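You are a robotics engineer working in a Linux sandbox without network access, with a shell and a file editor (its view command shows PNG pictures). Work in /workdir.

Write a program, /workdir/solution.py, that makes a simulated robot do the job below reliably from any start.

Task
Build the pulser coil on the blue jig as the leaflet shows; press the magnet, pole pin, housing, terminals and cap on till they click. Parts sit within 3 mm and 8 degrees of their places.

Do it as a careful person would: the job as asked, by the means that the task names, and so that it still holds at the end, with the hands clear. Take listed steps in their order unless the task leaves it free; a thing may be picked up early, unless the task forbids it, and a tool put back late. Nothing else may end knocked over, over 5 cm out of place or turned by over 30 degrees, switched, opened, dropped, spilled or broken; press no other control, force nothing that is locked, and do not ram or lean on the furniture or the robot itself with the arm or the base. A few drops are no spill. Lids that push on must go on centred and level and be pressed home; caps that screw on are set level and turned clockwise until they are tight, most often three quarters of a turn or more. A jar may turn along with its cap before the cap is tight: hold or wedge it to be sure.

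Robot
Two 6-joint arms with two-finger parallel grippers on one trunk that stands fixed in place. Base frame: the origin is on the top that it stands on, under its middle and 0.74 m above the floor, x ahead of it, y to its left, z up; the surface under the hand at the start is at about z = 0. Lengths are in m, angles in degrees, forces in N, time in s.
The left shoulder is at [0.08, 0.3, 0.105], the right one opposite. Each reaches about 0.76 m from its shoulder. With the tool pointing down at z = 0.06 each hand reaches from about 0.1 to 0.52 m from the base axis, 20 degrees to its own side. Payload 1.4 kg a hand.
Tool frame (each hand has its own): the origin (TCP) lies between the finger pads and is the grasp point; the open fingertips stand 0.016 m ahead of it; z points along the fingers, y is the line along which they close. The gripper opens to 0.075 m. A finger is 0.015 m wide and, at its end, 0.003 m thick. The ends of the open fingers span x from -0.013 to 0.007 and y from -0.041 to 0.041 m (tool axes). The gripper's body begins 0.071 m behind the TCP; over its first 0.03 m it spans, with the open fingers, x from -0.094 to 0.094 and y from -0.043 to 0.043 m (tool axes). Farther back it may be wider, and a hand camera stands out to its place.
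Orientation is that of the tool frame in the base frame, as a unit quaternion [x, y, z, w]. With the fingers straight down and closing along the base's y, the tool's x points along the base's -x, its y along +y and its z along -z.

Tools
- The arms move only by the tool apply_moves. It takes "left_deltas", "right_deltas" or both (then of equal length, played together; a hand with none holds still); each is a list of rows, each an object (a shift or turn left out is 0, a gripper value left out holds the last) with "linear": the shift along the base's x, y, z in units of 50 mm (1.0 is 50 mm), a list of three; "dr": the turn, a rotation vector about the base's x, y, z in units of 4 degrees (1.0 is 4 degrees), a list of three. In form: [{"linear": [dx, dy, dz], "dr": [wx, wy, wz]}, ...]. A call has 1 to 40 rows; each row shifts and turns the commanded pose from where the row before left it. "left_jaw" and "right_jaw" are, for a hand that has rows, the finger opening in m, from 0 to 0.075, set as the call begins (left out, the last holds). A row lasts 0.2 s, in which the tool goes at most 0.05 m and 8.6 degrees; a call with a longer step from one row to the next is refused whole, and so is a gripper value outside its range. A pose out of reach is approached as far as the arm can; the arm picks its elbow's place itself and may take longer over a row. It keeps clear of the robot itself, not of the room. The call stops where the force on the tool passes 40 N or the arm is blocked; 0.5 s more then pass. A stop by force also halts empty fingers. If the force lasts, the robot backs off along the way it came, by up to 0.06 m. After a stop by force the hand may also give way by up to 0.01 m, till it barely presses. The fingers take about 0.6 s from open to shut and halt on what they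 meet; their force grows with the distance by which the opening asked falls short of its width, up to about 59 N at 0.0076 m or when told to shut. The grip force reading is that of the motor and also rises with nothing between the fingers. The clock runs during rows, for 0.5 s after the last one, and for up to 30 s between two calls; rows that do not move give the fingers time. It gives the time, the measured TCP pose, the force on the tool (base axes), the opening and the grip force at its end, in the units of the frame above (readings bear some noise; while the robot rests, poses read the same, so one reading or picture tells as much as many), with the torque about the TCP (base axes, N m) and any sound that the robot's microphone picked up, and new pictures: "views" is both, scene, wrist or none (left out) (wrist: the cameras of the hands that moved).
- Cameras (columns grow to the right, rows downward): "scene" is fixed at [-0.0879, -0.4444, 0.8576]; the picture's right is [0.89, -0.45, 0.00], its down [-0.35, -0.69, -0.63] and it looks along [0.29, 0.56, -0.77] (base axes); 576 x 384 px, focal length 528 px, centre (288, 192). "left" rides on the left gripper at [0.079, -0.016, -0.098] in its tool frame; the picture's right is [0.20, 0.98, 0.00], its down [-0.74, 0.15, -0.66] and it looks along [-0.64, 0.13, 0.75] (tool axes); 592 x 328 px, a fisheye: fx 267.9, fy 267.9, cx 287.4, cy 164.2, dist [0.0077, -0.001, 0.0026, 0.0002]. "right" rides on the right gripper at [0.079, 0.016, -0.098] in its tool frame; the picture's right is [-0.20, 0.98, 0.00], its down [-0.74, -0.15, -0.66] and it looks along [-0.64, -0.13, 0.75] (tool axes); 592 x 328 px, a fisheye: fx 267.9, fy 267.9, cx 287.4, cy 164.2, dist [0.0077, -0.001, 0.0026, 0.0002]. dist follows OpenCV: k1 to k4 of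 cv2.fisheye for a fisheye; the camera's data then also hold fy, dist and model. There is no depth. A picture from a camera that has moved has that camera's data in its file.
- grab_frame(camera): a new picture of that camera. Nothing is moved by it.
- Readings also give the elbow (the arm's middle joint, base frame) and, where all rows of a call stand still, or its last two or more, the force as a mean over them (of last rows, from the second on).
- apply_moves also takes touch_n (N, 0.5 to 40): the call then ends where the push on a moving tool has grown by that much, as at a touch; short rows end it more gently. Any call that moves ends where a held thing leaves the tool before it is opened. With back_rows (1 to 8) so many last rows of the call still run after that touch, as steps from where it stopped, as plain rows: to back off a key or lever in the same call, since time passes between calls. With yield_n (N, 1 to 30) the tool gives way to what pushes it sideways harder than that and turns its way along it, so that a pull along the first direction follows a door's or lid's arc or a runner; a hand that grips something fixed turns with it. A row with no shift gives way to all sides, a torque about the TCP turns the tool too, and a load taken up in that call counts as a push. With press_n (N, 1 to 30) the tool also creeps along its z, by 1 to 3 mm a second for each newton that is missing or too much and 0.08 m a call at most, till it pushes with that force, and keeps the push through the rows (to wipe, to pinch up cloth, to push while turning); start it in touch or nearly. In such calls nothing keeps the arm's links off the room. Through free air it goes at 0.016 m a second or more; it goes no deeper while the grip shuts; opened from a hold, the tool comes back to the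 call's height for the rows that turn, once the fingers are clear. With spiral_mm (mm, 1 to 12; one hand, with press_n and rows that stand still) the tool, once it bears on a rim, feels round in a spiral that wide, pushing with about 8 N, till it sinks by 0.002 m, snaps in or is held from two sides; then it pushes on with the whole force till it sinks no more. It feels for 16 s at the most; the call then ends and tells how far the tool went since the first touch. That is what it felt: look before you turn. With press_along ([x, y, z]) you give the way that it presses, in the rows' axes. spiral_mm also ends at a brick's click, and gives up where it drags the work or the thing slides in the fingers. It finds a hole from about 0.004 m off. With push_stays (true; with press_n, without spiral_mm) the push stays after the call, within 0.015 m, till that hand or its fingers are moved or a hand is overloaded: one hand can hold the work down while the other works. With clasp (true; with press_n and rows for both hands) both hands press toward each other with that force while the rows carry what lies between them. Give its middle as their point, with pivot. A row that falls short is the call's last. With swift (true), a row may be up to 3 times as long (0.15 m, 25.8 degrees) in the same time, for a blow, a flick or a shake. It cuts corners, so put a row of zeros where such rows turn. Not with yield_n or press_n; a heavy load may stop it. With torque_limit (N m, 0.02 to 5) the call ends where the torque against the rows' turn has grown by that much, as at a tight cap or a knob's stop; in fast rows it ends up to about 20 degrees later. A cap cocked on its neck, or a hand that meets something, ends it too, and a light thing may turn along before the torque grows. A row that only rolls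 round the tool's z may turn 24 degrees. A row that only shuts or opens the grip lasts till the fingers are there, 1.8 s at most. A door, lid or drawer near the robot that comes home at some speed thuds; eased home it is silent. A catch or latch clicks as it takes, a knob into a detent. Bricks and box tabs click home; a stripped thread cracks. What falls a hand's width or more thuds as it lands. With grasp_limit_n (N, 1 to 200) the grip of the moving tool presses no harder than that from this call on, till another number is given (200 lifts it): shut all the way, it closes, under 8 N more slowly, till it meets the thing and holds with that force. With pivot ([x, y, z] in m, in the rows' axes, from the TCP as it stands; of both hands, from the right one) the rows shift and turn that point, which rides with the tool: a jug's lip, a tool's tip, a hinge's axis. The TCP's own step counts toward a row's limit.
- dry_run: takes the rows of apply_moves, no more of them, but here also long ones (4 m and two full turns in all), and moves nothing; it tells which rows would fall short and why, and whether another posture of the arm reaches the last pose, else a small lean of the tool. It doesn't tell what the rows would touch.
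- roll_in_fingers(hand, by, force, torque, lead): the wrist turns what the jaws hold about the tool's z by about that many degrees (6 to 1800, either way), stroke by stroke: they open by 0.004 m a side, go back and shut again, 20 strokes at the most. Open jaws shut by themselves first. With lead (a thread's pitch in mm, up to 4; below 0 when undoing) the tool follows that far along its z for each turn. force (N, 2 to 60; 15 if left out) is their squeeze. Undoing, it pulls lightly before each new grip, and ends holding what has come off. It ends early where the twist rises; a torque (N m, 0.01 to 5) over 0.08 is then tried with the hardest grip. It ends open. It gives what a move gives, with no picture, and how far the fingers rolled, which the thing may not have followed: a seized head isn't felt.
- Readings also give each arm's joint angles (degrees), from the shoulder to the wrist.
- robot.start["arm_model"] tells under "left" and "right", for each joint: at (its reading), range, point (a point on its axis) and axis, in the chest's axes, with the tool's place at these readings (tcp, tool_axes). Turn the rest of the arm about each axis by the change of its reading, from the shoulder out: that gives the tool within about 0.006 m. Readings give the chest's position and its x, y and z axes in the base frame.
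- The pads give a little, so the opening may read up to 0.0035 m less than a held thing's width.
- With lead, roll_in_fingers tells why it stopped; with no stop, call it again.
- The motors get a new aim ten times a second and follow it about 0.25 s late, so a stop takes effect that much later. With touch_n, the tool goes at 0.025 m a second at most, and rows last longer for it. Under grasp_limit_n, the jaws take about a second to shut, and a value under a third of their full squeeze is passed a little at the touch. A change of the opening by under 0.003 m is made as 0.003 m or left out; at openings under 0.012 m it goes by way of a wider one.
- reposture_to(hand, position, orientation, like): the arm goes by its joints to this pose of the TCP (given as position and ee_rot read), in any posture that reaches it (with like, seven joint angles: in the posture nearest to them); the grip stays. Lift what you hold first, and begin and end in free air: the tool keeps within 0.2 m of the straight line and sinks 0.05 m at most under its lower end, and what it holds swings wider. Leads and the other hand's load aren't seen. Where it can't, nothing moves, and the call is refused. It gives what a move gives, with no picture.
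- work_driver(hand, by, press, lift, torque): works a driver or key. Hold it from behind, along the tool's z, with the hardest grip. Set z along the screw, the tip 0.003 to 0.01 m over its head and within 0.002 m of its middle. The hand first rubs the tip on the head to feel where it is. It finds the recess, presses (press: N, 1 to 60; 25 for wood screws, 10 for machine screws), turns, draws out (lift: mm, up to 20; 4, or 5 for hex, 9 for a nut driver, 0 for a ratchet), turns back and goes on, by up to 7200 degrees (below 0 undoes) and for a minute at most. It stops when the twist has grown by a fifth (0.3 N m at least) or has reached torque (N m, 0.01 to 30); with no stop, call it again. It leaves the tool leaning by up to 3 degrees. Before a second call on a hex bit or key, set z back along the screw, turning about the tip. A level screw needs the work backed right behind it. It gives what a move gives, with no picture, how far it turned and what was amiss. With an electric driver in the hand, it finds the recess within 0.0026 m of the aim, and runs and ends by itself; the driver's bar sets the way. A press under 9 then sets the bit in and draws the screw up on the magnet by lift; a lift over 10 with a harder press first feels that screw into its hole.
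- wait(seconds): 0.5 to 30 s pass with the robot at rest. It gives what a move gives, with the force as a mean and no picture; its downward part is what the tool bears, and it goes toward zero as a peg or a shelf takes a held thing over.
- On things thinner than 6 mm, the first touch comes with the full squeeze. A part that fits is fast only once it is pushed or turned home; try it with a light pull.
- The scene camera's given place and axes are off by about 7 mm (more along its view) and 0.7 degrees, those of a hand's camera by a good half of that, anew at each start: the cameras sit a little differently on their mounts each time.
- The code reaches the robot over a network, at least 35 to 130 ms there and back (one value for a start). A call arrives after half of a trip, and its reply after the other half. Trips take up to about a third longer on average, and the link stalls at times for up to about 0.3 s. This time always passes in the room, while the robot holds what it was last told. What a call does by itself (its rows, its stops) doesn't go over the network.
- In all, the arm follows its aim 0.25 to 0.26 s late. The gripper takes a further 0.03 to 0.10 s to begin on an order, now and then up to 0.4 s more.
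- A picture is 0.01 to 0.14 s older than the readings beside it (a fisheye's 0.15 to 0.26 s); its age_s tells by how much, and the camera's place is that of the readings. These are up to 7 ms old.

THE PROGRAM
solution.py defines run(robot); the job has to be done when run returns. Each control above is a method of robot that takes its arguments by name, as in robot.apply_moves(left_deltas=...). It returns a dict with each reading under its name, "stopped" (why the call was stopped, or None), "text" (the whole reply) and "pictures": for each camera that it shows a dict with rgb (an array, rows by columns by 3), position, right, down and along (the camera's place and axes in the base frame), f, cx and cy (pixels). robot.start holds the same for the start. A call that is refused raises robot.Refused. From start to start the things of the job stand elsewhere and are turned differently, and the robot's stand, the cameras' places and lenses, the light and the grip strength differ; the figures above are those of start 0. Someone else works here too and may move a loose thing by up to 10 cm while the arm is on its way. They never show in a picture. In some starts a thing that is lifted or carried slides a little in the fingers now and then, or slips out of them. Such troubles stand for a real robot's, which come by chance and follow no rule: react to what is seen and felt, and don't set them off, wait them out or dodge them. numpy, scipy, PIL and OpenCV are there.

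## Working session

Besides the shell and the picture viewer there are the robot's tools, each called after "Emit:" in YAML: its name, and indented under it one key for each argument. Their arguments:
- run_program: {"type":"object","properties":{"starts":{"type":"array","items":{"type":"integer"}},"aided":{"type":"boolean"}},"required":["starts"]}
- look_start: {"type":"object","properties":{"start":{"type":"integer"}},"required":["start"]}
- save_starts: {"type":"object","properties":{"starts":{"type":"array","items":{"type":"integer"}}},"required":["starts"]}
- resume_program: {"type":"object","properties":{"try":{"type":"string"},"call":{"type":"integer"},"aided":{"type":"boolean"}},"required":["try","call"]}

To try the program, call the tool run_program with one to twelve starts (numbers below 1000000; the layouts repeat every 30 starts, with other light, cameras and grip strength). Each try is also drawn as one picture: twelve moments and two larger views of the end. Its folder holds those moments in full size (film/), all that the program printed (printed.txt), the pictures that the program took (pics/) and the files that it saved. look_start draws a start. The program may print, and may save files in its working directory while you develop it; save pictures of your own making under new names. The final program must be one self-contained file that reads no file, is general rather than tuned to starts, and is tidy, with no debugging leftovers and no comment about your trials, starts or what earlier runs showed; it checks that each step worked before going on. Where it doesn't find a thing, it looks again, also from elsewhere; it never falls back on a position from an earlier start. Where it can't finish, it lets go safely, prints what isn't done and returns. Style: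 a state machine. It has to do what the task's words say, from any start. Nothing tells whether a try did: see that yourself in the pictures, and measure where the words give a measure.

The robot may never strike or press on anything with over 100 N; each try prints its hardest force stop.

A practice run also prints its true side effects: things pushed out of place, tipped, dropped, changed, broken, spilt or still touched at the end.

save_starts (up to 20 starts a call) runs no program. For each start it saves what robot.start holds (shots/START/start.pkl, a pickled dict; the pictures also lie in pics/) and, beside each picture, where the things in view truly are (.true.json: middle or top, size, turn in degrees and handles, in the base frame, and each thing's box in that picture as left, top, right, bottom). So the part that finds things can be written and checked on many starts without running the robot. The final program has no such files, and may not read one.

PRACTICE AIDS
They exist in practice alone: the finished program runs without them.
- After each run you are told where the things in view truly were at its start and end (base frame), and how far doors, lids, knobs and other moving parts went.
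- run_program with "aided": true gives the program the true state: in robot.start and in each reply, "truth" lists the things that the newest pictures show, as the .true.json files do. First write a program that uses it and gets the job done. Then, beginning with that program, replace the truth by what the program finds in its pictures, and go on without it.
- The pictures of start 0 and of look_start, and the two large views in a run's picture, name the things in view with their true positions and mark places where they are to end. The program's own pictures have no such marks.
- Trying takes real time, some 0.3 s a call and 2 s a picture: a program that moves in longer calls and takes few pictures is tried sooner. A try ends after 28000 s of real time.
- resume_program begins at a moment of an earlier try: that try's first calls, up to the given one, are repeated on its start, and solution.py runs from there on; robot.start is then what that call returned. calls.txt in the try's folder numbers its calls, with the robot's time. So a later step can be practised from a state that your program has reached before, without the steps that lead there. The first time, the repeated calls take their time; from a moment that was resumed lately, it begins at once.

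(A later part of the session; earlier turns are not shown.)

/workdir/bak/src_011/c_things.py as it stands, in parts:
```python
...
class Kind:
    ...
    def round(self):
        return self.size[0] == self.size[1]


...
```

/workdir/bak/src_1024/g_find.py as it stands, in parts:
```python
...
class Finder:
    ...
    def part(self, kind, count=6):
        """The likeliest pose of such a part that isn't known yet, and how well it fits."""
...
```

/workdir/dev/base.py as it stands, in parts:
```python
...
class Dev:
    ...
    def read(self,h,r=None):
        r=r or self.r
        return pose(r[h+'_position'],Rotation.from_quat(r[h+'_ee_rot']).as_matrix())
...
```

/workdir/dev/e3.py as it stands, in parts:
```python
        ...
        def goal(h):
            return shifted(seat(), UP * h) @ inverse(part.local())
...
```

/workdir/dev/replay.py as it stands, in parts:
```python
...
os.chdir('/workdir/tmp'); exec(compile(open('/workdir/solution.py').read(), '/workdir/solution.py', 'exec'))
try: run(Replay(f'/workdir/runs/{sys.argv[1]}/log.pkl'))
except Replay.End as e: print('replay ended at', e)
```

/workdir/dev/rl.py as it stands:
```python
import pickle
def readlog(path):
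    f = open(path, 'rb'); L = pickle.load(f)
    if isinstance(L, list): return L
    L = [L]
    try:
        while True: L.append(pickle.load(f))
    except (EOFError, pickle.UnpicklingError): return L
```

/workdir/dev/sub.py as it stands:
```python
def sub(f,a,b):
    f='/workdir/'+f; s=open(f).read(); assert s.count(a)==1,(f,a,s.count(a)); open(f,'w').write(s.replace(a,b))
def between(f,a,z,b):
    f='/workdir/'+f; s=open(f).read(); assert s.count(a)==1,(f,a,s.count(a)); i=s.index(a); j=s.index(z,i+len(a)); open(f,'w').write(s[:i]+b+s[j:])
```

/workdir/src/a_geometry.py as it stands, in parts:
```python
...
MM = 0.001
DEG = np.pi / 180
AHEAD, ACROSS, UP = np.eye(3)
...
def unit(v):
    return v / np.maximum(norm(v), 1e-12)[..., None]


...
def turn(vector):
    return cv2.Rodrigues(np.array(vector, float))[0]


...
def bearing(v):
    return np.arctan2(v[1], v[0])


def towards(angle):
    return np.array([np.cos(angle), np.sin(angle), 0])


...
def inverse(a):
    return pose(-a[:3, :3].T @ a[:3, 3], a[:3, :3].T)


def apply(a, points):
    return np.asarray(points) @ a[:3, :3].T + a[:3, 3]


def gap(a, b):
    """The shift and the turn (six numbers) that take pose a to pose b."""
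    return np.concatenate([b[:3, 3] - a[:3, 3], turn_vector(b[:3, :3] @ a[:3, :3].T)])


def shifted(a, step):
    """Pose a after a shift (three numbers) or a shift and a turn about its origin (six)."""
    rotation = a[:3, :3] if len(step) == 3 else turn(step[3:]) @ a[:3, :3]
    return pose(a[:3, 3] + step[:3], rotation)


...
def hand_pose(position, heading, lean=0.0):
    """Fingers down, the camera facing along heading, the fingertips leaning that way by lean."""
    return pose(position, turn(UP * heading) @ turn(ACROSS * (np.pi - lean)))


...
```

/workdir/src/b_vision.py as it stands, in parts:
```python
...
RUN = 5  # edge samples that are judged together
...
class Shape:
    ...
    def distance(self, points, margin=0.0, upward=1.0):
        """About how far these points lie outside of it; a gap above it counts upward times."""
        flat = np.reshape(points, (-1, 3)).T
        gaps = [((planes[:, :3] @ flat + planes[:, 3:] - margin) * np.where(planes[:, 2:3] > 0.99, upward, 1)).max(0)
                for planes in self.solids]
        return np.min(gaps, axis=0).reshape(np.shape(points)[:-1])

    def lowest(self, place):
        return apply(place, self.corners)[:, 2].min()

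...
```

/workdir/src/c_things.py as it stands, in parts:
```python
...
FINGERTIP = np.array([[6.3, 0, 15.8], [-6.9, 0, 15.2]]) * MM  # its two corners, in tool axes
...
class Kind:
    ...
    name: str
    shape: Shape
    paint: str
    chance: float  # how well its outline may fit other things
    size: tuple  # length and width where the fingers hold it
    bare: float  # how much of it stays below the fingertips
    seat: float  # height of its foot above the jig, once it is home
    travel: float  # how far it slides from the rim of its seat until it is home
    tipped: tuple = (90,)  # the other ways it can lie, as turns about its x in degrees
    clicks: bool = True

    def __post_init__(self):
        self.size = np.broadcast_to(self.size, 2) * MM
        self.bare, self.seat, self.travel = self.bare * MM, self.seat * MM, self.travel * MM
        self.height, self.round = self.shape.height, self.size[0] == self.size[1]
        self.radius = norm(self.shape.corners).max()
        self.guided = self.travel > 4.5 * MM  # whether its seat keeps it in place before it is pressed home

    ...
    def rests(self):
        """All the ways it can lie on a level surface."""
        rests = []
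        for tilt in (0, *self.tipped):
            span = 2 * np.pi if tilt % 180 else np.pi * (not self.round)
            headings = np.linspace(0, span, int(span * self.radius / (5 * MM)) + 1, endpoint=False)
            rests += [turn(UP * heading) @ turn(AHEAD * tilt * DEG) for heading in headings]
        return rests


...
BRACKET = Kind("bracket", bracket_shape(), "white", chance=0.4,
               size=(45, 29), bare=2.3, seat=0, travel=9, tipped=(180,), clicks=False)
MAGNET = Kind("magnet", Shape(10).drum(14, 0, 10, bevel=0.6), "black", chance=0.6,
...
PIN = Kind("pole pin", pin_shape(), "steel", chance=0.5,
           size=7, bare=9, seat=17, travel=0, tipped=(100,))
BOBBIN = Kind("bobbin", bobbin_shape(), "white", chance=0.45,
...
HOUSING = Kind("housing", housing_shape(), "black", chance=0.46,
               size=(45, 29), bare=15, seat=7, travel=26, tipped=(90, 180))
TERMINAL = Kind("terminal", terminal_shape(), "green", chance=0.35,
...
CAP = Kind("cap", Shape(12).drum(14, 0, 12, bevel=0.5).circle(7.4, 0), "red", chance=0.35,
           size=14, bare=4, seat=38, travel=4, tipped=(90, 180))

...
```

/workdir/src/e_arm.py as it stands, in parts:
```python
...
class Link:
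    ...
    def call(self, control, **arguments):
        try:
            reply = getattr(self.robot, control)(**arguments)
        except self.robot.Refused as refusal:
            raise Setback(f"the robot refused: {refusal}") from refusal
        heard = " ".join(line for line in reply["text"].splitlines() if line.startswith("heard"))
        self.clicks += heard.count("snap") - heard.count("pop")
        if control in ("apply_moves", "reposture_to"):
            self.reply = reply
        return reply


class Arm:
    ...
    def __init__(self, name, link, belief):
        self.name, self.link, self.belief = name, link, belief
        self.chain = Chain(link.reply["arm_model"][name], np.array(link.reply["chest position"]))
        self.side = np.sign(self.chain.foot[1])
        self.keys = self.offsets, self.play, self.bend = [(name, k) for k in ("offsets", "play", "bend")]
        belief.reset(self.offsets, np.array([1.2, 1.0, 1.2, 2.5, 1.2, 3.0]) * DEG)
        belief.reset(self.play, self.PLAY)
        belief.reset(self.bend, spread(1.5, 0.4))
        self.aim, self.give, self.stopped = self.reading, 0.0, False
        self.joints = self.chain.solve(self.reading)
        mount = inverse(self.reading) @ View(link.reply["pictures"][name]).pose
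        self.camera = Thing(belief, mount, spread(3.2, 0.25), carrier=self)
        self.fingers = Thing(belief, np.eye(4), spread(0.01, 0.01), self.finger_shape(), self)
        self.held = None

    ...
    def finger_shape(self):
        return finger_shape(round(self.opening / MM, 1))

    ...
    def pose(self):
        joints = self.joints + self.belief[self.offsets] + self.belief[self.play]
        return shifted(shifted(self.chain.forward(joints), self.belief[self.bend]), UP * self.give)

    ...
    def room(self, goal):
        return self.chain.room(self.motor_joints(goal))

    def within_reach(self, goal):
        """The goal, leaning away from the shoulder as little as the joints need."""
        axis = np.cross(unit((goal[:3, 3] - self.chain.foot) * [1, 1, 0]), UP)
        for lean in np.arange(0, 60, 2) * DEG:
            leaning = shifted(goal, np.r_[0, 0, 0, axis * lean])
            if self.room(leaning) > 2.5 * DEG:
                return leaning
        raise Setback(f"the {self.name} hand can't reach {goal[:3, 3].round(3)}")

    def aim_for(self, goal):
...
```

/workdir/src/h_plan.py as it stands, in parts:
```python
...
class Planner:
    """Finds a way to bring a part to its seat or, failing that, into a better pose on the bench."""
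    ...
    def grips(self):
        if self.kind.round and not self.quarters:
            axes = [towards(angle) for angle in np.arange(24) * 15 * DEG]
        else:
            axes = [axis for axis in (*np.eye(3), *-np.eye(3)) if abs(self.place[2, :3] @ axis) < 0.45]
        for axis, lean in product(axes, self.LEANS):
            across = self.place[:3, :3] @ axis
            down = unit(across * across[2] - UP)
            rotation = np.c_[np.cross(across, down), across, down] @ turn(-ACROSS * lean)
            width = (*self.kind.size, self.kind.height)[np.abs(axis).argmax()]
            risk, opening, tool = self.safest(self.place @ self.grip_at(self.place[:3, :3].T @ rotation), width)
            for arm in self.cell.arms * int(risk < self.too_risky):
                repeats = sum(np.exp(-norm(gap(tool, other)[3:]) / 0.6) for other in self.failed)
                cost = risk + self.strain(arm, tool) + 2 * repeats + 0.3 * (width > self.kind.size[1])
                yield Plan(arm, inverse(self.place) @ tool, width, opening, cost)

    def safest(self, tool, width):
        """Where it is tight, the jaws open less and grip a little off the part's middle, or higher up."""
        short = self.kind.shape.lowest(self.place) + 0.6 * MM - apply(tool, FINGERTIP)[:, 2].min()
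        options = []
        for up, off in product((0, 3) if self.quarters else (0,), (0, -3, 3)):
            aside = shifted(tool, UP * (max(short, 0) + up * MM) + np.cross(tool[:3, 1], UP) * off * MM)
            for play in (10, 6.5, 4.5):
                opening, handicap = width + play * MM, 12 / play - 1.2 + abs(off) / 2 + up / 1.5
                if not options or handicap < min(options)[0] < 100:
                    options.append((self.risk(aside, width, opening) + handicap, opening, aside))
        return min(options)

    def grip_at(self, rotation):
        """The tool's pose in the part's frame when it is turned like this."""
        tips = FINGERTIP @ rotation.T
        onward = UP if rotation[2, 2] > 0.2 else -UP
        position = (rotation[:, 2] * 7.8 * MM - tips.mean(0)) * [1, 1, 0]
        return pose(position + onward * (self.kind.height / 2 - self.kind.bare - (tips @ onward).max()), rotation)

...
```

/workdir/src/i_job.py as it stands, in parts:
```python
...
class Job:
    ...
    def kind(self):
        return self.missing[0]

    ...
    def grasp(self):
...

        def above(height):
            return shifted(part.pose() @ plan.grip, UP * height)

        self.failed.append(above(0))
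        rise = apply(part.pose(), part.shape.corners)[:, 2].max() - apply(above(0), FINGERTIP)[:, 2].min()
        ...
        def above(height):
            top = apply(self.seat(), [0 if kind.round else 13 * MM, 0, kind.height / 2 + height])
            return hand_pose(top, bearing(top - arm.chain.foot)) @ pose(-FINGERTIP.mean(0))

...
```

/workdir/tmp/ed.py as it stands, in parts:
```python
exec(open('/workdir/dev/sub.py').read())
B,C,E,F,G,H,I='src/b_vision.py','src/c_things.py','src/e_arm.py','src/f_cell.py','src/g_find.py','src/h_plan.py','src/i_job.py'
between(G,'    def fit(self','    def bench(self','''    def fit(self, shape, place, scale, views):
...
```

View /workdir/tmp/o.png

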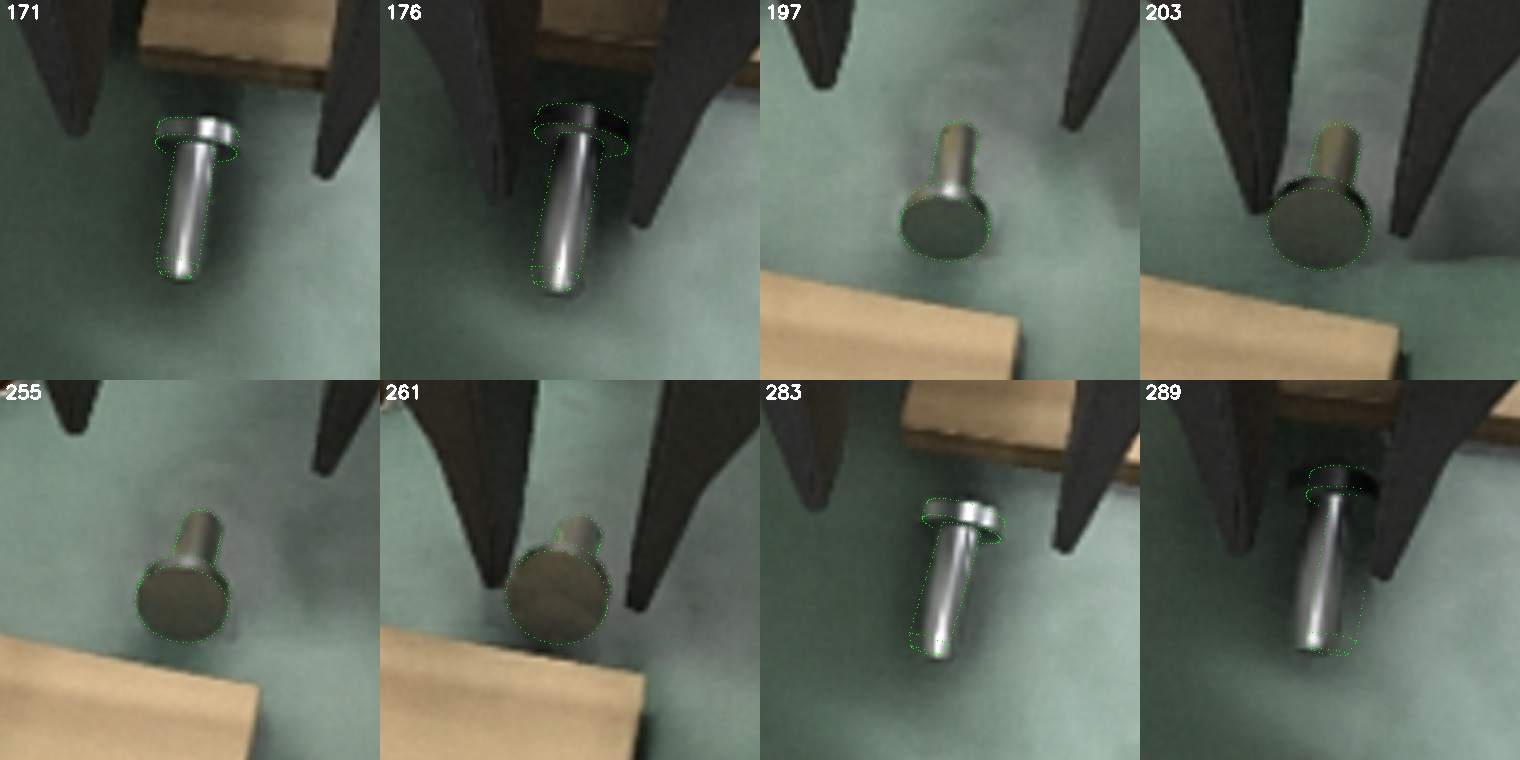

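```bash
cd /workdir && cat dev/u2.py && cat > tmp/t12.py <<'EOF'
exec(open('/workdir/dev/u2.py').read())
np.set_printoptions(precision=1,suppress=True)
p=Planner.__new__(Planner); p.kind=PIN; R=turn(AHEAD*100*DEG); p.place=pose(-UP*PIN.shape.lowest(pose(rotation=R)),R)
for axis in (AHEAD,-AHEAD):
  for lean in Planner.LEANS:
    across = p.place[:3, :3] @ axis
    down = unit(across * across[2] - UP)
    rotation = np.c_[np.cross(across, down), across, down] @ turn(-ACROSS * lean)
    tool=p.place@p.grip_at(p.place[:3,:3].T@rotation)
    short=0.6*MM-apply(tool,FINGERTIP)[:,2].min(); tool=shifted(tool,UP*max(short,0))
    g=inverse(p.place)@tool
    head=apply(inverse(g),[towards(a)*7*MM+UP*(3-12.5)*MM for a in np.arange(36)*10*DEG])*1e3; head=head[abs(head[:,1])>3]
    back=np.interp(head[:,2],(-25,14.2),(-41,-6.9))
    print(axis,round(lean/DEG),'short',round(short*1e3,1),'tips from foot',apply(g,FINGERTIP)[:,2]*1e3+12.5,'z',apply(tool,FINGERTIP)[:,2]*1e3,'head clearance',np.maximum(np.maximum(head[:,0]-6.4,back-head[:,0]),head[:,2]-16).min().round(1))
EOF
python3 tmp/t12.py; for r in 019_start115 019_start119 018_start89 015_start17; do dev/d $r 300 | grep -A12 "plan.*tilt 100" | grep "plan\|grip\|!!!" | cut -c1-160; done
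```

```text
import pickle,glob,json,sys
for _f in sorted(glob.glob('/workdir/src/*.py')): exec(compile(open(_f).read(),_f,'exec'))
np.set_printoptions(precision=2,suppress=True,linewidth=170)
def crop(im,c,half,zoom,flip=True,gamma=1.0):
    M=np.array([[1/zoom,0,c[0]-half],[0,1/zoom,c[1]-half]])
    o=cv2.warpAffine(np.asarray(im).astype(np.uint8),M,(int(round(2*half*zoom)),)*2,flags=cv2.INTER_CUBIC|cv2.WARP_INVERSE_MAP)[...,::-1]
    if gamma!=1: o=(255*(o/255.)**gamma).astype(np.uint8)
    return np.ascontiguousarray(o[::-1,::-1] if flip else o)
def sheet(ims,cols,path='/workdir/tmp/a.png'):
    ims=list(ims)
    while len(ims)%cols: ims.append(np.zeros_like(ims[0]))
    cv2.imwrite(path,np.vstack([np.hstack(ims[i:i+cols]) for i in range(0,len(ims),cols)]))
exec(open('/workdir/dev/rl.py').read())
def loadlog(p): return readlog(f'/workdir/runs/{p}/log.pkl')
[1. 0. 0.] -36 short 6.3 tips from foot [ 7.9 20. ] z [7.9 0.6] head clearance 3.6
[1. 0. 0.] -30 short 6.1 tips from foot [ 7.9 20.5] z [6.7 0.6] head clearance 3.9
[1. 0. 0.] -20 short 5.4 tips from foot [ 8.1 21.2] z [4.6 0.6] head clearance 4.4
[1. 0. 0.] -10 short 4.4 tips from foot [ 8.2 21.4] z [2.3 0.6] head clearance 5.1
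[1. 0. 0.] 0 short 3.7 tips from foot [ 8.4 21.2] z [0.6 1.2] head clearance 3.2
[1. 0. 0.] 10 short 3.6 tips from foot [ 3.2 15.4] z [0.6 3.5] head clearance -4.2
[1. 0. 0.] 20 short 4.2 tips from foot [ 4.1 15.3] z [0.6 5.7] head clearance -5.2
[1. 0. 0.] 30 short 4.6 tips from foot [ 5.5 15.2] z [0.6 7.7] head clearance -5.9
[1. 0. 0.] 36 short 4.7 tips from foot [ 6.5 15.2] z [0.6 8.8] head clearance -6.2
[-1. -0. -0.] -36 short 4.1 tips from foot [15.3  5.7] z [7.9 0.6] head clearance -8.5
[-1. -0. -0.] -30 short 4.0 tips from foot [15.3  4.8] z [6.7 0.6] head clearance -8.5
[-1. -0. -0.] -20 short 3.6 tips from foot [15.4  3.6] z [4.6 0.6] head clearance -9.0
[-1. -0. -0.] -10 short 2.9 tips from foot [15.5  2.9] z [2.3 0.6] head clearance -9.8
[-1. -0. -0.] 0 short 3.8 tips from foot [21.5  8.3] z [0.6 1.2] head clearance -5.9
[-1. -0. -0.] 10 short 5.0 tips from foot [21.3  8.1] z [0.6 3.5] head clearance -1.5
[-1. -0. -0.] 20 short 6.0 tips from foot [20.9  8. ] z [0.6 5.7] head clearance 2.1
[-1. -0. -0.] 30 short 6.6 tips from foot [20.1  7.9] z [0.6 7.7] head clearance 3.6
[-1. -0. -0.] 36 short 6.8 tips from foot [19.4  7.8] z [0.6 8.8] head clearance 3.6
[307] plan right at [215.4 -64.4 5.2] tilt 100 lean 36 heading -183 w 7 17 cost 13.10 risk 1.33 spot [171. 0.1 27.6] -36
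[327] grip 5.50 49.4 
[168] plan left at [391.9 83.4 5.2] tilt 100 lean 0 heading 0 w 7 17 cost 4.89 risk 0.80 spot [179.5 -2.4 18.2] -10
[186] grip 5.50 53.0 
[212] plan left at [178.8 0.7 5.2] tilt 100 lean -36 heading 19 w 7 17 cost 13.15 risk 0.49 spot [267.5 77.6 27.9] 36
[231] grip 5.50 53.0 
[175] plan left at [389.2 82.6 5.2] tilt 100 lean 0 heading -6 w 7 17 cost 2.43 risk 1.32 spot [178.7 4.5 18.2] -10
[191] grip 5.80 51.9 
[228] plan left at [179.5 5.8 5.2] tilt 100 lean 0 heading -68 w 7 17 cost 1.42 risk 0.35 spot [266.7 76.5 18.2] -10
[243] grip 5.80 53.1 
[262] plan left at [266.7 73.5 5.2] tilt 100 lean 0 heading -48 w 7 17 cost 2.80 risk 0.36 spot [178.7 4.5 18.2] -10
[275] grip 5.40 51.6 
[295] plan left at [180.1 6.5 5.2] tilt 100 lean 10 heading -69 w 7 17 cost 4.19 risk 0.92 spot [266.7 76.5 19.1] 0
[310] grip 5.80 49.0 
[328] plan left at [265.8 76. 5.2] tilt 100 lean 10 heading -48 w 7 17 cost 5.65 risk 1.01 spot [178.7 4.5 19.1] 0
[342] grip 5.80 51.0 
[361] plan right at [178.7 5.7 5.2] tilt 100 lean 0 heading -248 w 7 17 cost 6.21 risk 0.35 spot [186.7 -59.5 18.3] 10
[380] grip 5.80 50.1 
[401] plan right at [184.9 -61.2 5.2] tilt 100 lean 36 heading -20 w 7 14 cost 18.77 risk 3.34 spot [194.7 -3.5 30.5] -36
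[414] !!! setback the fingers don't get down beside it
[428] plan right at [184.2 -61.5 5.2] tilt 100 lean 36 heading -23 w 7 12 cost 26.86 risk 8.59 spot [178.7 12.5 30.5] -36
[441] !!! setback the fingers don't get down beside it
[455] plan right at [184.7 -60.6 5.2] tilt 100 lean 36 heading -15 w 7 17 cost 18.45 risk 2.18 spot [186.7 4.5 27.6] -36
[467] !!! setback the fingers don't get down beside it
[481] plan right at [185. -60.4 5.2] tilt 100 lean 36 heading -16 w 7 17 cost 20.81 risk 2.45 spot [186.7 4.5 27.6] -36
[494] grip 5.40 52.1 
[160] plan left at [444.3 219.7 5.2] tilt 100 lean 36 heading 86 w 7 17 cost 13.66 risk 2.46 spot [127.7 -13.7 27.6] -36
[162] !!! setback it isn't where it was
[172] plan left at [444.8 219.6 5.2] tilt 100 lean 36 heading 86 w 7 17 cost 15.66 risk 2.46 spot [127.7 -13.7 27.6] -36
[174] !!! setback it isn't where it was
[187] plan left at [444. 219.8 5.2] tilt 100 lean 36 heading 87 w 7 17 cost 16.47 risk 1.35 spot [127.7 -13.7 27.6] -36
[205] !!! setback the fingers don't get down beside it
[237] plan left at [443.7 220.2 5.2] tilt 100 lean 36 heading 87 w 7 17 cost 18.47 risk 1.35 spot [127.7 -13.7 27.6] -36
[255] !!! setback the fingers don't get down beside it
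[268] plan left at [444. 219.9 5.2] tilt 100 lean 36 heading 86 w 7 17 cost 21.56 risk 2.46 spot [127.7 -13.7 27.6] -36
[285] !!! setback the fingers don't get down beside it
[298] plan left at [443.6 221.2 5.2] tilt 100 lean 36 heading 86 w 7 17 cost 23.50 risk 2.46 spot [127.7 -13.7 27.6] -36
[315] !!! setback the fingers don't get down beside it
[366] plan left at [444.7 221.5 5.2] tilt 100 lean -36 heading -92 w 7 17 cost 12.53 risk 0.67 spot [174.6 1.5 27.9] 36
[384] grip 5.30 55.7 
```

```bash
cd /workdir && python3 - <<'EOF'
exec(open('dev/sub.py').read())
between('src/e_arm.py','    def within_reach','        raise Setback','''    def within_reach(self, goal):
        """The goal, turned as little as the joints need: away from the shoulder, or to an easier pose."""
        out = bearing(goal[:3, 3] - self.chain.foot)
        axes = np.cross(towards(out), UP), unit(gap(goal, hand_pose(goal[:3, 3], out, 30 * DEG))[3:])
        for angle, axis in product(np.arange(0, 90, 2) * DEG, axes):
            turned = shifted(goal, np.r_[0, 0, 0, axis * angle])
            if self.room(turned) > 2.5 * DEG:
                return turned
''')
sub('src/h_plan.py','''            for arm in self.cell.arms * int(risk < self.too_risky):
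''','''            for arm in self.cell.arms * int(risk < self.too_risky and self.fits(tool, width)):
''')
sub('src/h_plan.py','''    def safest(self''','''    def fits(self, tool, width):
        """Whether the jaws can shut to this width without meeting a wider stretch of the part."""
        corners = apply(inverse(tool) @ self.place, self.kind.shape.corners)
        return finger_shape(round(width / MM) + 4).distance(corners).min() > 1.2 * MM

    def safest(self''')
EOF
dev/q 019_start91 28 72; dev/q 019_start91 313 520 | head -80; dev/tr 019_start91 323 336;  dev/tr 019_start91 347 361
```

```text
[28] == SURVEY bracket
[66] boards 2 rig [115 316 220 716]
[66] lead cap 0.22 [55 197 16] t90 h149
[66] lead terminal 0.26 [13 84 12] t0
[66] lead terminal 0.28 [-74 104 12] t0
[66] lead bracket 0.14 [98 21 6] t0
[66] lead housing 0.29 [-23 -294 23] t19
[66] lead bobbin 0.11 [135 -52 6] t0
[66] lead magnet 0.21 [63 87 5] t0
[66] lead pole pin 0.10 [-209 146 12] t0 -0.01 [-265 179 5] t100 h101
[66] == INSPECT bracket
[72] lead bracket 0.18 [83 -3 6] t0
[72] == GRASP bracket
[313] bracket ok 0.49 at [-1.1 -0.2 22.1] t0.6 true [0 0 22] 0
[313] bobbin ok 0.69 at [-0.7 0.3 42.7] t0.2 true [0 0 43] 0
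[313] == INSPECT housing
[319] lead housing 0.27 [-24 -294 22] t18
[319] == GRASP housing
[321] plan right at [271.3 -385.1 22.4] t18 lean 0 heading -6 55 cost 1.32 risk 0.00 seat heading -1
[324] housing ok 0.67 at [-25.8 -292.5 22.4] t18.0 true [-20 -289 23] 19
[328] housing NO 0.11 at [-25.8 -292.5 22.4] t18.0 true [-22 -305 23] 90
[335] !!! setback the fingers don't get hold of it
[335] == RECOVER housing
[336] == INSPECT housing
[342] lead housing -0.03 [-23 -296 22] t90 h-95
[342] == GRASP housing
[344] plan right at [272.6 -387.5 22.2] t90 lean 33 heading -95 55 cost 9.34 risk 0.48 spot [193.8 -52.4 34.4] -36
[347] housing ok 0.54 at [-28.9 -293.7 22.5] t90.3 true [-20 -289 23] 90
[353] housing NO 0.30 at [-28.9 -293.7 22.5] t90.3 true [-20 -289 23] 90
[360] !!! setback the fingers don't get hold of it
[360] == RECOVER housing
[361] == INSPECT housing
[370] == INSPECT housing
[370] !!! setback it isn't in sight
[370] == RECOVER housing
[370] == SURVEY housing
[410] boards 2 rig [114 318 219 718]
[410] lead cap 0.27 [55 196 16] t90 h178
[410] lead terminal 0.26 [13 85 12] t0
[410] lead terminal 0.31 [-74 103 12] t0
[410] lead housing 0.07 [-211 324 15] t90 h179 0.02 [-15 -293 18] t88 h-174
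[410] == INSPECT housing
[411] ## dry_run right hand would fall short: row 15, 16, 17, 19 (row 15: the arm would meet the robot's body; short by 0.007 m and 1.0 d
[412] ## dry_run right hand would fall short: row 14, 15, 16, 17, 18, 19, 20, 21, 22, 23, 24, 25, 27 (row 14: the arm would meet the robo
[413] ## dry_run right hand would fall short: row 17, 18, 20 (row 17: the arm would meet the other arm; short by 0.026 m and 4.0 degrees;
[414] ## dry_run right hand would fall short: row 15, 16, 17, 18, 19, 20, 21, 22, 23, 24, 25, 26, 28 (row 15: the arm would meet the robo
[415] ## dry_run right hand would fall short: row 16, 17, 18, 19, 20, 21, 22 (row 16: the arm would meet the robot's body; short by 0.006
[416] ## dry_run right hand would fall short: row 15, 16, 17, 18, 19, 20, 21, 22, 23, 24, 25, 26, 28 (row 15: the arm would meet the robo
[417] ## dry_run right hand would fall short: row 18, 19, 20, 22 (row 18: the arm would meet the other arm; short by 0.015 m and 3.0 degr
[418] ## dry_run right hand would fall short: row 18, 19, 20, 21, 22, 23, 24, 25, 26, 27, 28, 30 (row 18: the arm would meet the robot's 
[419] ## dry_run right hand would fall short: row 16, 17, 19 (row 16: the arm would meet the other arm; short by 0.028 m and 3.0 degrees;
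[420] ## dry_run right hand would fall short: row 14, 15, 16, 17, 18, 19, 20, 21, 22, 23, 24, 25, 27, 28 (row 14: the arm would meet the 
[423] ## dry_run left hand would fall short: row 16, 17, 18, 19, 20 (row 16: the arm would meet the robot's body; short by 0.006 m and 2.
[424] ## dry_run left hand would fall short: row 25, 26, 27, 29 (row 25: the arm would meet the robot's body; short by 0.021 m and 0.0 de
[425] ## dry_run left hand would fall short: row 12, 13, 14, 15, 16, 17, 18, 19, 22 (row 12: the arm would meet the robot's body; short b
[426] ## dry_run left hand would fall short: row 22, 23, 24, 25, 27 (row 22: the arm would meet the robot's body; short by 0.006 m and 0.
[427] ## dry_run left hand would fall short: row 16, 17, 18, 19, 20, 22, 23 (row 16: the arm would meet the robot's body; short by 0.006 
[428] ## dry_run left hand would fall short: row 25, 26, 27, 30 (row 25: the arm would meet the robot's body; short by 0.019 m and 0.0 de
[429] ## dry_run left hand would fall short: row 16, 17, 18, 19, 20, 22 (row 16: the arm would meet the robot's body; short by 0.011 m an
[430] ## dry_run left hand would fall short: row 24, 25, 26, 27, 29 (row 24: the arm would meet the robot's body; short by 0.011 m and 0.
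[431] ## dry_run left hand would fall short: row 11, 12, 13, 14, 15, 16, 17, 18, 20 (row 11: the arm would meet the robot's body; short b
[432] ## dry_run left hand would fall short: row 21, 22, 23, 24, 25, 27 (row 21: the arm would meet the robot's body; short by 0.013 m an
[433] ## dry_run right hand would fall short: row 23, 24, 26, 27 (row 23: the arm would meet the other arm; short by 0.025 m and 2.0 degr
[434] ## dry_run right hand would fall short: row 24, 25, 26, 27, 28, 29, 30, 31, 32, 33, 34, 36, 37 (row 24: the arm would meet the robo
[435] ## dry_run right hand would fall short: row 22, 23, 24, 26 (row 22: the arm would meet the other arm; short by 0.019 m and 3.0 degr
[436] ## dry_run right hand would fall short: row 23, 24, 25, 26, 27, 28, 29, 30, 31, 32, 33, 34, 36 (row 23: the arm would meet the robo
[437] ## dry_run right hand would fall short: row 24, 25, 27 (row 24: the arm would meet the other arm; short by 0.015 m and 1.0 degrees;
[438] ## dry_run right hand would fall short: row 34, 35, 37 (row 34: the arm would meet the other arm; short by 0.01 m and 0.0 degrees; 
[439] ## dry_run right hand would fall short: row 23, 24, 25, 27 (row 23: the arm would meet the other arm; short by 0.037 m and 7.0 degr
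[440] ## dry_run right hand would fall short: row 24, 25, 26, 27, 28, 29, 30, 31, 32, 33, 34, 35, 36, 38 (row 24: the arm would meet the 
[441] ## dry_run right hand would fall short: row 22, 23, 24, 26 (row 22: the arm would meet the other arm; short by 0.004 m and 0.0 degr
[442] ## dry_run right hand would fall short: row 23, 24, 25, 26, 27, 28, 29, 30, 31, 32, 33, 34, 36, 37 (row 23: the arm would meet the 
[443] ## dry_run left hand would fall short: row 19, 21, 22 (row 19: the arm would meet the robot's body; short by 0.004 m and 1.0 degree
[444] ## dry_run left hand would fall short: row 25, 27, 28 (row 25: the arm would meet the robot's body; short by 0.003 m and 0.0 degree
[445] ## dry_run left hand would fall short: row 17, 18, 19, 21 (row 17: the arm would meet the robot's body; short by 0.011 m and 6.0 de
[446] ## dry_run left hand would fall short: row 26, 28 (row 26: the arm would meet the robot's body; short by 0.022 m and 0.0 degrees; n
[447] ## dry_run left hand would fall short: row 17, 18, 19, 21, 22 (row 17: the arm would meet the robot's body; short by 0.009 m and 2.
[448] ## dry_run left hand would fall short: row 25, 27 (row 25: the arm would meet the robot's body; short by 0.025 m and 0.0 degrees; n
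[449] ## dry_run left hand would fall short: row 17, 18, 19, 20, 21, 23 (row 17: the arm would meet the robot's body; short by 0.005 m an
[450] ## dry_run left hand would fall short: row 27, 28, 30 (row 27: the arm would meet the robot's body; short by 0.017 m and 0.0 degree
[451] ## dry_run left hand would fall short: row 17, 18, 19, 21 (row 17: the arm would meet the robot's body; short by 0.012 m and 5.0 de
[452] ## dry_run left hand would fall short: row 25, 26, 28 (row 25: the arm would meet the robot's body; short by 0.009 m and 0.0 degree
[461] == INSPECT housing
[470] == INSPECT housing
[470] !!! setback it isn't in sight
[470] == RECOVER housing
[470] == SURVEY housing
[510] boards 2 rig [116 318 221 718]
[510] lead cap 0.28 [56 195 16] t90 h-180
[510] lead terminal 0.29 [15 85 12] t0
[510] lead terminal 0.28 [-72 105 12] t0
[510] lead housing -0.04 [-10 -297 21] t96 h-174 -0.10 [-221 -129 15] t0
[510] == INSPECT housing
323 r cmd [10.3 -3.2 -1.6] 4 went [ 9.3 -2.1 -3. ] F [-1.4 -0.7 -0.4] w 69.8 t 435.3
325 r cmd [-2.2  1.4 -8.1] 4 went [-0.7  0.5 -6. ] F [-0.2 -0.1  0.1] w 54.7 t 436.8
326 r cmd [-1.9  0.3 -2.1] 2 went [-2.6  0.8 -2.6] F [0.6 0.5 0.6] w 54.7 t 437.7
327 r cmd [  0.2  -0.5 -23. ] 6 went [ -1.5  -3.3 -23.9] F [0.2 0.  0.1] w 54.7 t 439.5
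329 r cmd [ 1.5  2.3 -0.9] 2 went [ 2.7  2.2 -0.5] F [-0.8  0.3  0.5] w 54.7 t 440.5
330 r cmd [-0.7  0.5 -0.4] 2 went [ 0.   0.  -0.8] F [-0.4 -0.5  0.6] w 54.7 t 441.5
331 r cmd [-0.7  0.5  0.2] 2 went [-0.3 -0.3 -0.1] F [-0.3  0.   0.7] w 54.7 t 442.5
332 r cmd [-0.4  0.8  0.3] 2 went [0.1 0.4 0.1] F [-0.4  0.4 -0.2] w 54.7 t 443.4
333 r cmd [-0.5  0.4  0.2] 2 went [ 0.   0.7 -0.1] F [ 0.8 -1.3  0. ] w 54.9 t 444.4
334 r cmd [0. 0. 0.] 8 went [ 2.5 -4.1  3.9] F [ 0.7 -1.2  4.5] w 30.2 t 447.3
335 r cmd [0. 0. 0.] 3 went [-3.5  3.8 -1.8] F [-0.8 -0.1  0.2] w 55.3 t 448.7
336 r cmd [ 2.5 -4.7 27.8] 5 went [ 0.7  0.  24.3] F [-1.5  0.1 -0.4] w 55.3 t 450.3
348 r cmd [-7.9  2.5 -5.1] 4 went [-6.4  2.6 -4.9] F [-0.6  0.4  0.6] w 55.1 t 483.4
349 r cmd [-1.2 -0.3 -2.2] 2 went [-0.8 -0.4 -1.2] F [ 0.2 -0.1 -0.5] w 55.1 t 484.4
350 r cmd [-0.6 -0.  -1.3] 2 went [-0.1 -0.2 -1. ] F [ 0.7  0.4 -0.6] w 55.1 t 485.3
351 r cmd [-0.5  0.1 -0.5] 2 went [-0.9  0.9 -1.1] F [-0.4  0.5  0.1] w 55.1 t 486.3
352 r cmd [  0.3  -0.8 -31.9] 8 went [ -0.2  -0.3 -31.7] F [-0.7 -0.6  0.5] w 55.1 t 488.4
354 r cmd [ 0.6 -0.5 -1.7] 2 went [ 0.2 -1.  -2. ] F [-0.1  0.5 -0.1] w 55.1 t 489.5
355 r cmd [ 0.4  0.3 -0.1] 2 went [-0.7  0.2 -0.9] F [-0.4 -0.7 -0.6] w 55.1 t 490.5
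356 r cmd [1.  0.1 0.6] 2 went [ 0.3  0.7 -0.1] F [ 0.2  0.6 -0.2] w 55.1 t 491.4
357 r cmd [ 0.7 -0.5  0.7] 2 went [ 0.5 -1.   0.1] F [ 0.2 -0.2  0.4] w 55.1 t 492.4
358 r cmd [0.4 0.3 0.6] 2 went [0.2 0.2 0.1] F [ 0.   0.5 -0.2] w 55.1 t 493.4
359 r cmd [0. 0. 0.] 8 went [ 1.2 -0.3  0.7] F [-0.7 -0.2 -0.6] w 28.6 t 496.3
360 r cmd [0. 0. 0.] 3 went [-0.1 -0.1  0. ] F [ 0.8 -0.4  0.1] w 54.5 t 497.7
361 r cmd [ 0.5 -0.2 37.3] 7 went [ 1.1  0.2 34.7] F [ 0.   0.1 -1. ] w 54.5 t 499.6
```

```bash
cd /workdir && grep -n "def fits" -A4 src/h_plan.py && grep -n "def within_reach" -A9 src/e_arm.py
cat > dev/pics <<'EOF'
#!/usr/bin/env python3
# dev/pics RUN n1,n2,.. [cols] : raw pictures -> tmp/o.png
import sys,numpy as np,cv2
exec(open('/workdir/dev/rl.py').read()); L=readlog(f'/workdir/runs/{sys.argv[1]}/log.pkl'); T=[]
for n in map(int,sys.argv[2].split(',')):
    while not L[n][2].get('pictures'): n-=1
    o=np.asarray(list(L[n][2]['pictures'].values())[0]['rgb'])[::-1,::-1,::-1][68:328,146:446]
    o=cv2.resize(np.uint8(255*(o/255.)**.75),None,fx=1.3,fy=1.3); cv2.putText(o,str(n),(5,18),0,.6,(255,255,255),2); T.append(o)
w=min(len(T),int(sys.argv[3]) if len(sys.argv)>3 else 4)
while len(T)%w: T.append(0*T[0])
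cv2.imwrite('/workdir/tmp/o.png',np.vstack([np.hstack(T[i:i+w]) for i in range(0,len(T),w)]))
EOF
chmod +x dev/pics; dev/pics 019_start91 319,324,328,339,342,347,353,370; python3 - <<'EOF'
exec(open('/workdir/dev/rl.py').read()); L=readlog('/workdir/runs/019_start91/log.pkl')
for n in (319,324,328,339,342,353,370):
    print(n,[t for t in L[n][2].get('truth') or [] if 'housing' in t['name'] or 'short' in t['name']])
EOF
```

```text
60:    def fits(self, tool, width):
61-        """Whether the jaws can shut to this width without meeting a wider stretch of the part."""
62-        corners = apply(inverse(tool) @ self.place, self.kind.shape.corners)
63-        return finger_shape(round(width / MM) + 4).distance(corners).min() > 1.2 * MM
64-
79:    def within_reach(self, goal):
80-        """The goal, turned as little as the joints need: away from the shoulder, or to an easier pose."""
81-        out = bearing(goal[:3, 3] - self.chain.foot)
82-        axes = np.cross(towards(out), UP), unit(gap(goal, hand_pose(goal[:3, 3], out, 30 * DEG))[3:])
83-        for angle, axis in product(np.arange(0, 90, 2) * DEG, axes):
84-            turned = shifted(goal, np.r_[0, 0, 0, axis * angle])
85-            if self.room(turned) > 2.5 * DEG:
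86-                return turned
87-        raise Setback(f"the {self.name} hand can't reach {goal[:3, 3].round(3)}")
88-
319 [{'name': 'coil housing', 'centre': [0.27, -0.379, 0.023], 'size': [0.045, 0.029, 0.03], 'yaw': 85.0, 'tilt': 19, 'foot_top_z': [0.0, 0.046]}, {'name': 'short parts board', 'centre': [0.318, -0.294, 0.009], 'size': [0.13, 0.16, 0.018], 'yaw': -76.0, 'tilt': 0, 'foot_top_z': [0.0, 0.018]}]
324 [{'name': 'coil housing', 'centre': [0.27, -0.379, 0.023], 'size': [0.045, 0.029, 0.03], 'yaw': 85.0, 'tilt': 19, 'foot_top_z': [0.0, 0.046]}, {'name': 'short parts board', 'centre': [0.318, -0.294, 0.009], 'size': [0.13, 0.16, 0.018], 'yaw': -76.0, 'tilt': 0, 'foot_top_z': [0.0, 0.018]}]
328 [{'name': 'coil housing', 'centre': [0.268, -0.395, 0.023], 'size': [0.045, 0.029, 0.03], 'yaw': 76.0, 'tilt': 90, 'foot_top_z': [0.0, 0.045]}, {'name': 'short parts board', 'centre': [0.318, -0.294, 0.009], 'size': [0.13, 0.16, 0.018], 'yaw': -76.0, 'tilt': 0, 'foot_top_z': [0.0, 0.018]}]
339 [{'name': 'coil housing', 'centre': [0.27, -0.379, 0.023], 'size': [0.045, 0.029, 0.03], 'yaw': 84.0, 'tilt': 90, 'foot_top_z': [0.0, 0.045]}, {'name': 'short parts board', 'centre': [0.319, -0.285, 0.009], 'size': [0.13, 0.16, 0.018], 'yaw': -81.0, 'tilt': 0, 'foot_top_z': [0.0, 0.018]}]
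342 [{'name': 'coil housing', 'centre': [0.27, -0.379, 0.023], 'size': [0.045, 0.029, 0.03], 'yaw': 84.0, 'tilt': 90, 'foot_top_z': [0.0, 0.045]}, {'name': 'short parts board', 'centre': [0.319, -0.285, 0.009], 'size': [0.13, 0.16, 0.018], 'yaw': -81.0, 'tilt': 0, 'foot_top_z': [0.0, 0.018]}]
353 [{'name': 'coil housing', 'centre': [0.27, -0.379, 0.023], 'size': [0.045, 0.029, 0.03], 'yaw': 84.0, 'tilt': 90, 'foot_top_z': [0.0, 0.045]}, {'name': 'short parts board', 'centre': [0.319, -0.285, 0.009], 'size': [0.13, 0.16, 0.018], 'yaw': -81.0, 'tilt': 0, 'foot_top_z': [0.0, 0.018]}]
370 [{'name': 'coil housing', 'centre': [0.275, -0.378, 0.023], 'size': [0.045, 0.029, 0.03], 'yaw': 86.0, 'tilt': 90, 'foot_top_z': [0.0, 0.045]}, {'name': 'short parts board', 'centre': [0.319, -0.285, 0.009], 'size': [0.13, 0.16, 0.018], 'yaw': -81.0, 'tilt': 0, 'foot_top_z': [0.0, 0.018]}]
```

View /workdir/tmp/o.png

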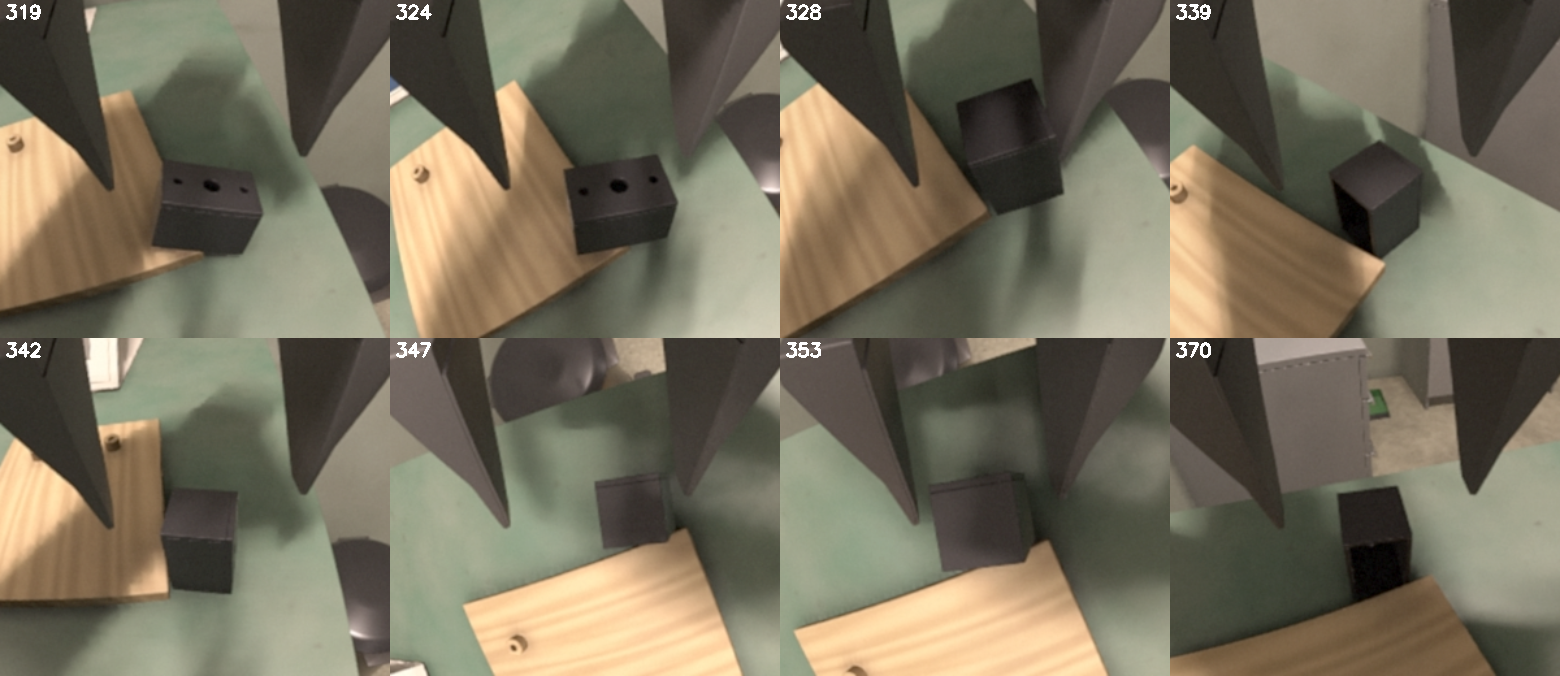

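```bash
cd /workdir && python3 - <<'EOF'
exec(open('dev/sub.py').read())
sub('src/c_things.py','''    tipped: tuple = (90,)  # the other ways it can lie, as turns about its x in degrees
''','''    tipped: tuple = ((90, 0),)  # the other ways it can lie, as turns about its x and y in degrees
''')
between('src/c_things.py','        for tilt in (0, *self.tipped):','        return rests','''        for tilt in ((0, 0), *self.tipped):
            span = 2 * np.pi * bool(tilt[0] % 180) if self.round else np.pi
            headings = np.linspace(0, span, int(span * self.radius / (5 * MM)) + 1, endpoint=False)
            rests += [turn(UP * heading) @ turn(np.r_[tilt, 0] * DEG) for heading in headings]
''')
sub('src/c_things.py','tipped=(180,)','tipped=((180, 0),)')
sub('src/c_things.py','tipped=(100,)','tipped=((100, 0),)')
sub('src/c_things.py','travel=26, tipped=(90, 180)','travel=26, tipped=((90, 0), (180, 0), (0, 90))')
sub('src/c_things.py','travel=4, tipped=(90, 180)','travel=4, tipped=((90, 0), (180, 0))')
sub('src/i_job.py','''        def above(height):
            return shifted(part.pose() @ plan.grip, UP * height)
''','''        def above(height):
            tool = part.pose() @ plan.grip
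            return shifted(tool, unit(UP - tool[:3, 1] * tool[2, 1]) * height)
''')
EOF
dev/q 019_start115 163 345 dry_run; dev/q 019_start115 640 801 dry_run; dev/tr 019_start115 666 675
```

```text
[163] bracket ok 0.56 at [-1 -0.3 21.8] t0.1 true [0 -0 22] 0
[163] magnet ok 0.65 at [-0.8 -0.4 27.9] t0.0 true [0 -0 28] 0
[163] == INSPECT pole pin
[171] lead pole pin -0.04 [-35 -71 5] t100 h179
[171] == INSPECT pole pin
[221] == INSPECT pole pin
[229] lead cap 0.43 [-68 79 6] t0
[229] == INSPECT pole pin
[291] !!! setback no hand can get a close look at it
[291] == RECOVER pole pin
[291] == INSPECT pole pin
[297] lead pole pin -0.00 [-35 -71 5] t100 h177
[297] == GRASP pole pin
[307] plan right at [215.4 -64.4 5.2] t100 lean 36 heading -183 17 cost 13.10 risk 1.33 spot [171 0.1 27.6] -36
[311] pole pin ok 0.38 at [-35 -69.3 5.2] t99.8 true [-33 -70 5] 99
[317] pole pin ok 0.49 at [-35.5 -70.3 5.2] t99.6 true [-33 -70 5] 99
[320] floor True tips [10.9 3.6] [-2.7 0.6 4.1] 9.11
[327] grip 5.50 49.4 
[327] == SET_DOWN pole pin
[333] floor True tips [13.7 22] [-0.3 -0.8 3.1] 7.30
[336] == INSPECT pole pin
[345] lead pole pin 0.01 [-81 -7 12] t0
[345] == GRASP pole pin
[640] bracket ok 0.64 at [0.9 -0.2 21.5] t0.1 true [0 -0 22] 0
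[640] housing ok 0.68 at [0.9 -0.4 37.5] t0.8 true [0 -0 38] 0
[640] terminal ok 0.69 at [0.6 -16.2 58.4] t0.0 true [0 -15 59] 0
[640] == INSPECT cap
[646] lead cap 0.47 [-68 78 6] t0
[646] == GRASP cap
[650] plan left at [182.6 85.1 5.9] t0 lean 0 heading -60 24 cost 2.87 risk 0.10 seat heading -92
[653] cap ok 0.76 at [-68.3 77.5 5.8] t0.0 true [-69 77 6] 0
[658] cap ok 0.64 at [-67.8 77.7 5.8] t0.0 true [-69 77 6] 0
[660] floor True tips [4.1 4.8] [-1.9 0.1 5.3] 6.90
[668] grip 11.80 36.3 
[668] == CARRY cap
[670] ## stopped in row 5 (left hand): the held thing left the tool; the commanded pose is now the measured one stopped in row 5 (left hand): the held thing left the tool
[670] !!! setback the left arm was stopped
[670] == RECOVER cap
[674] == INSPECT cap
[682] == INSPECT cap
[682] !!! setback it isn't in sight
[682] == RECOVER cap
[682] == SURVEY cap
[722] boards 2 rig [116 310 221 710]
[722] lead cap 0.33 [-211 65 7] t90 h178
[722] == INSPECT cap
[768] lead cap 0.35 [-212 64 7] t90 h154
[768] == GRASP cap
[797] plan left at [39.1 71.2 6.9] t90 lean -20 heading -116 22 cost 2.67 risk 0.40 spot [174.7 -0.7 17.9] 0
[800] cap ok 0.65 at [-210.2 62.8 6.9] t90.0 true [-212 61 7] 88
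[801] Traceback (most recent call last):
[801] real 1601 s
666 l cmd [-0.2  0.7 -0.8] 2 went [ 0.   0.1 -0.2] F [ 0.4 -0.3 -0.2] w 24.1 t 893.0
667 l cmd [0. 0. 0.] 8 went [-0.1  0.1  0. ] F [-0.6 -0.1  0.1] w 11.8 t 895.6
668 l cmd [-0.8 -2.  19.6] 4 went [-0.9 -1.4 17.4] F [ 0.  -0.8 -0.5] w 11.8 t 897.0
670 l cmd [ 65.5 -79.1  49.3] 17 went [-1.2  0.2 57.9] F [ 0.5  0.3 -0.5] w 0.0 t 898.8
671 l cmd [0. 0. 0.] 3 went [ 0.4 -0.4 -0.4] F [-0.5 -0.1  1. ] w 0.0 t 900.0
672 l cmd [0. 0. 0.] 3 went [0.1 0.  0. ] F [-0.6 -0.1  0. ] w 19.9 t 901.4
674 l cmd [-0.  -0.  -0.1] 1 went [ 0.4  0.2 16.9] F [ 0.1  0.6 -0.3] w 19.9 t 903.0
```

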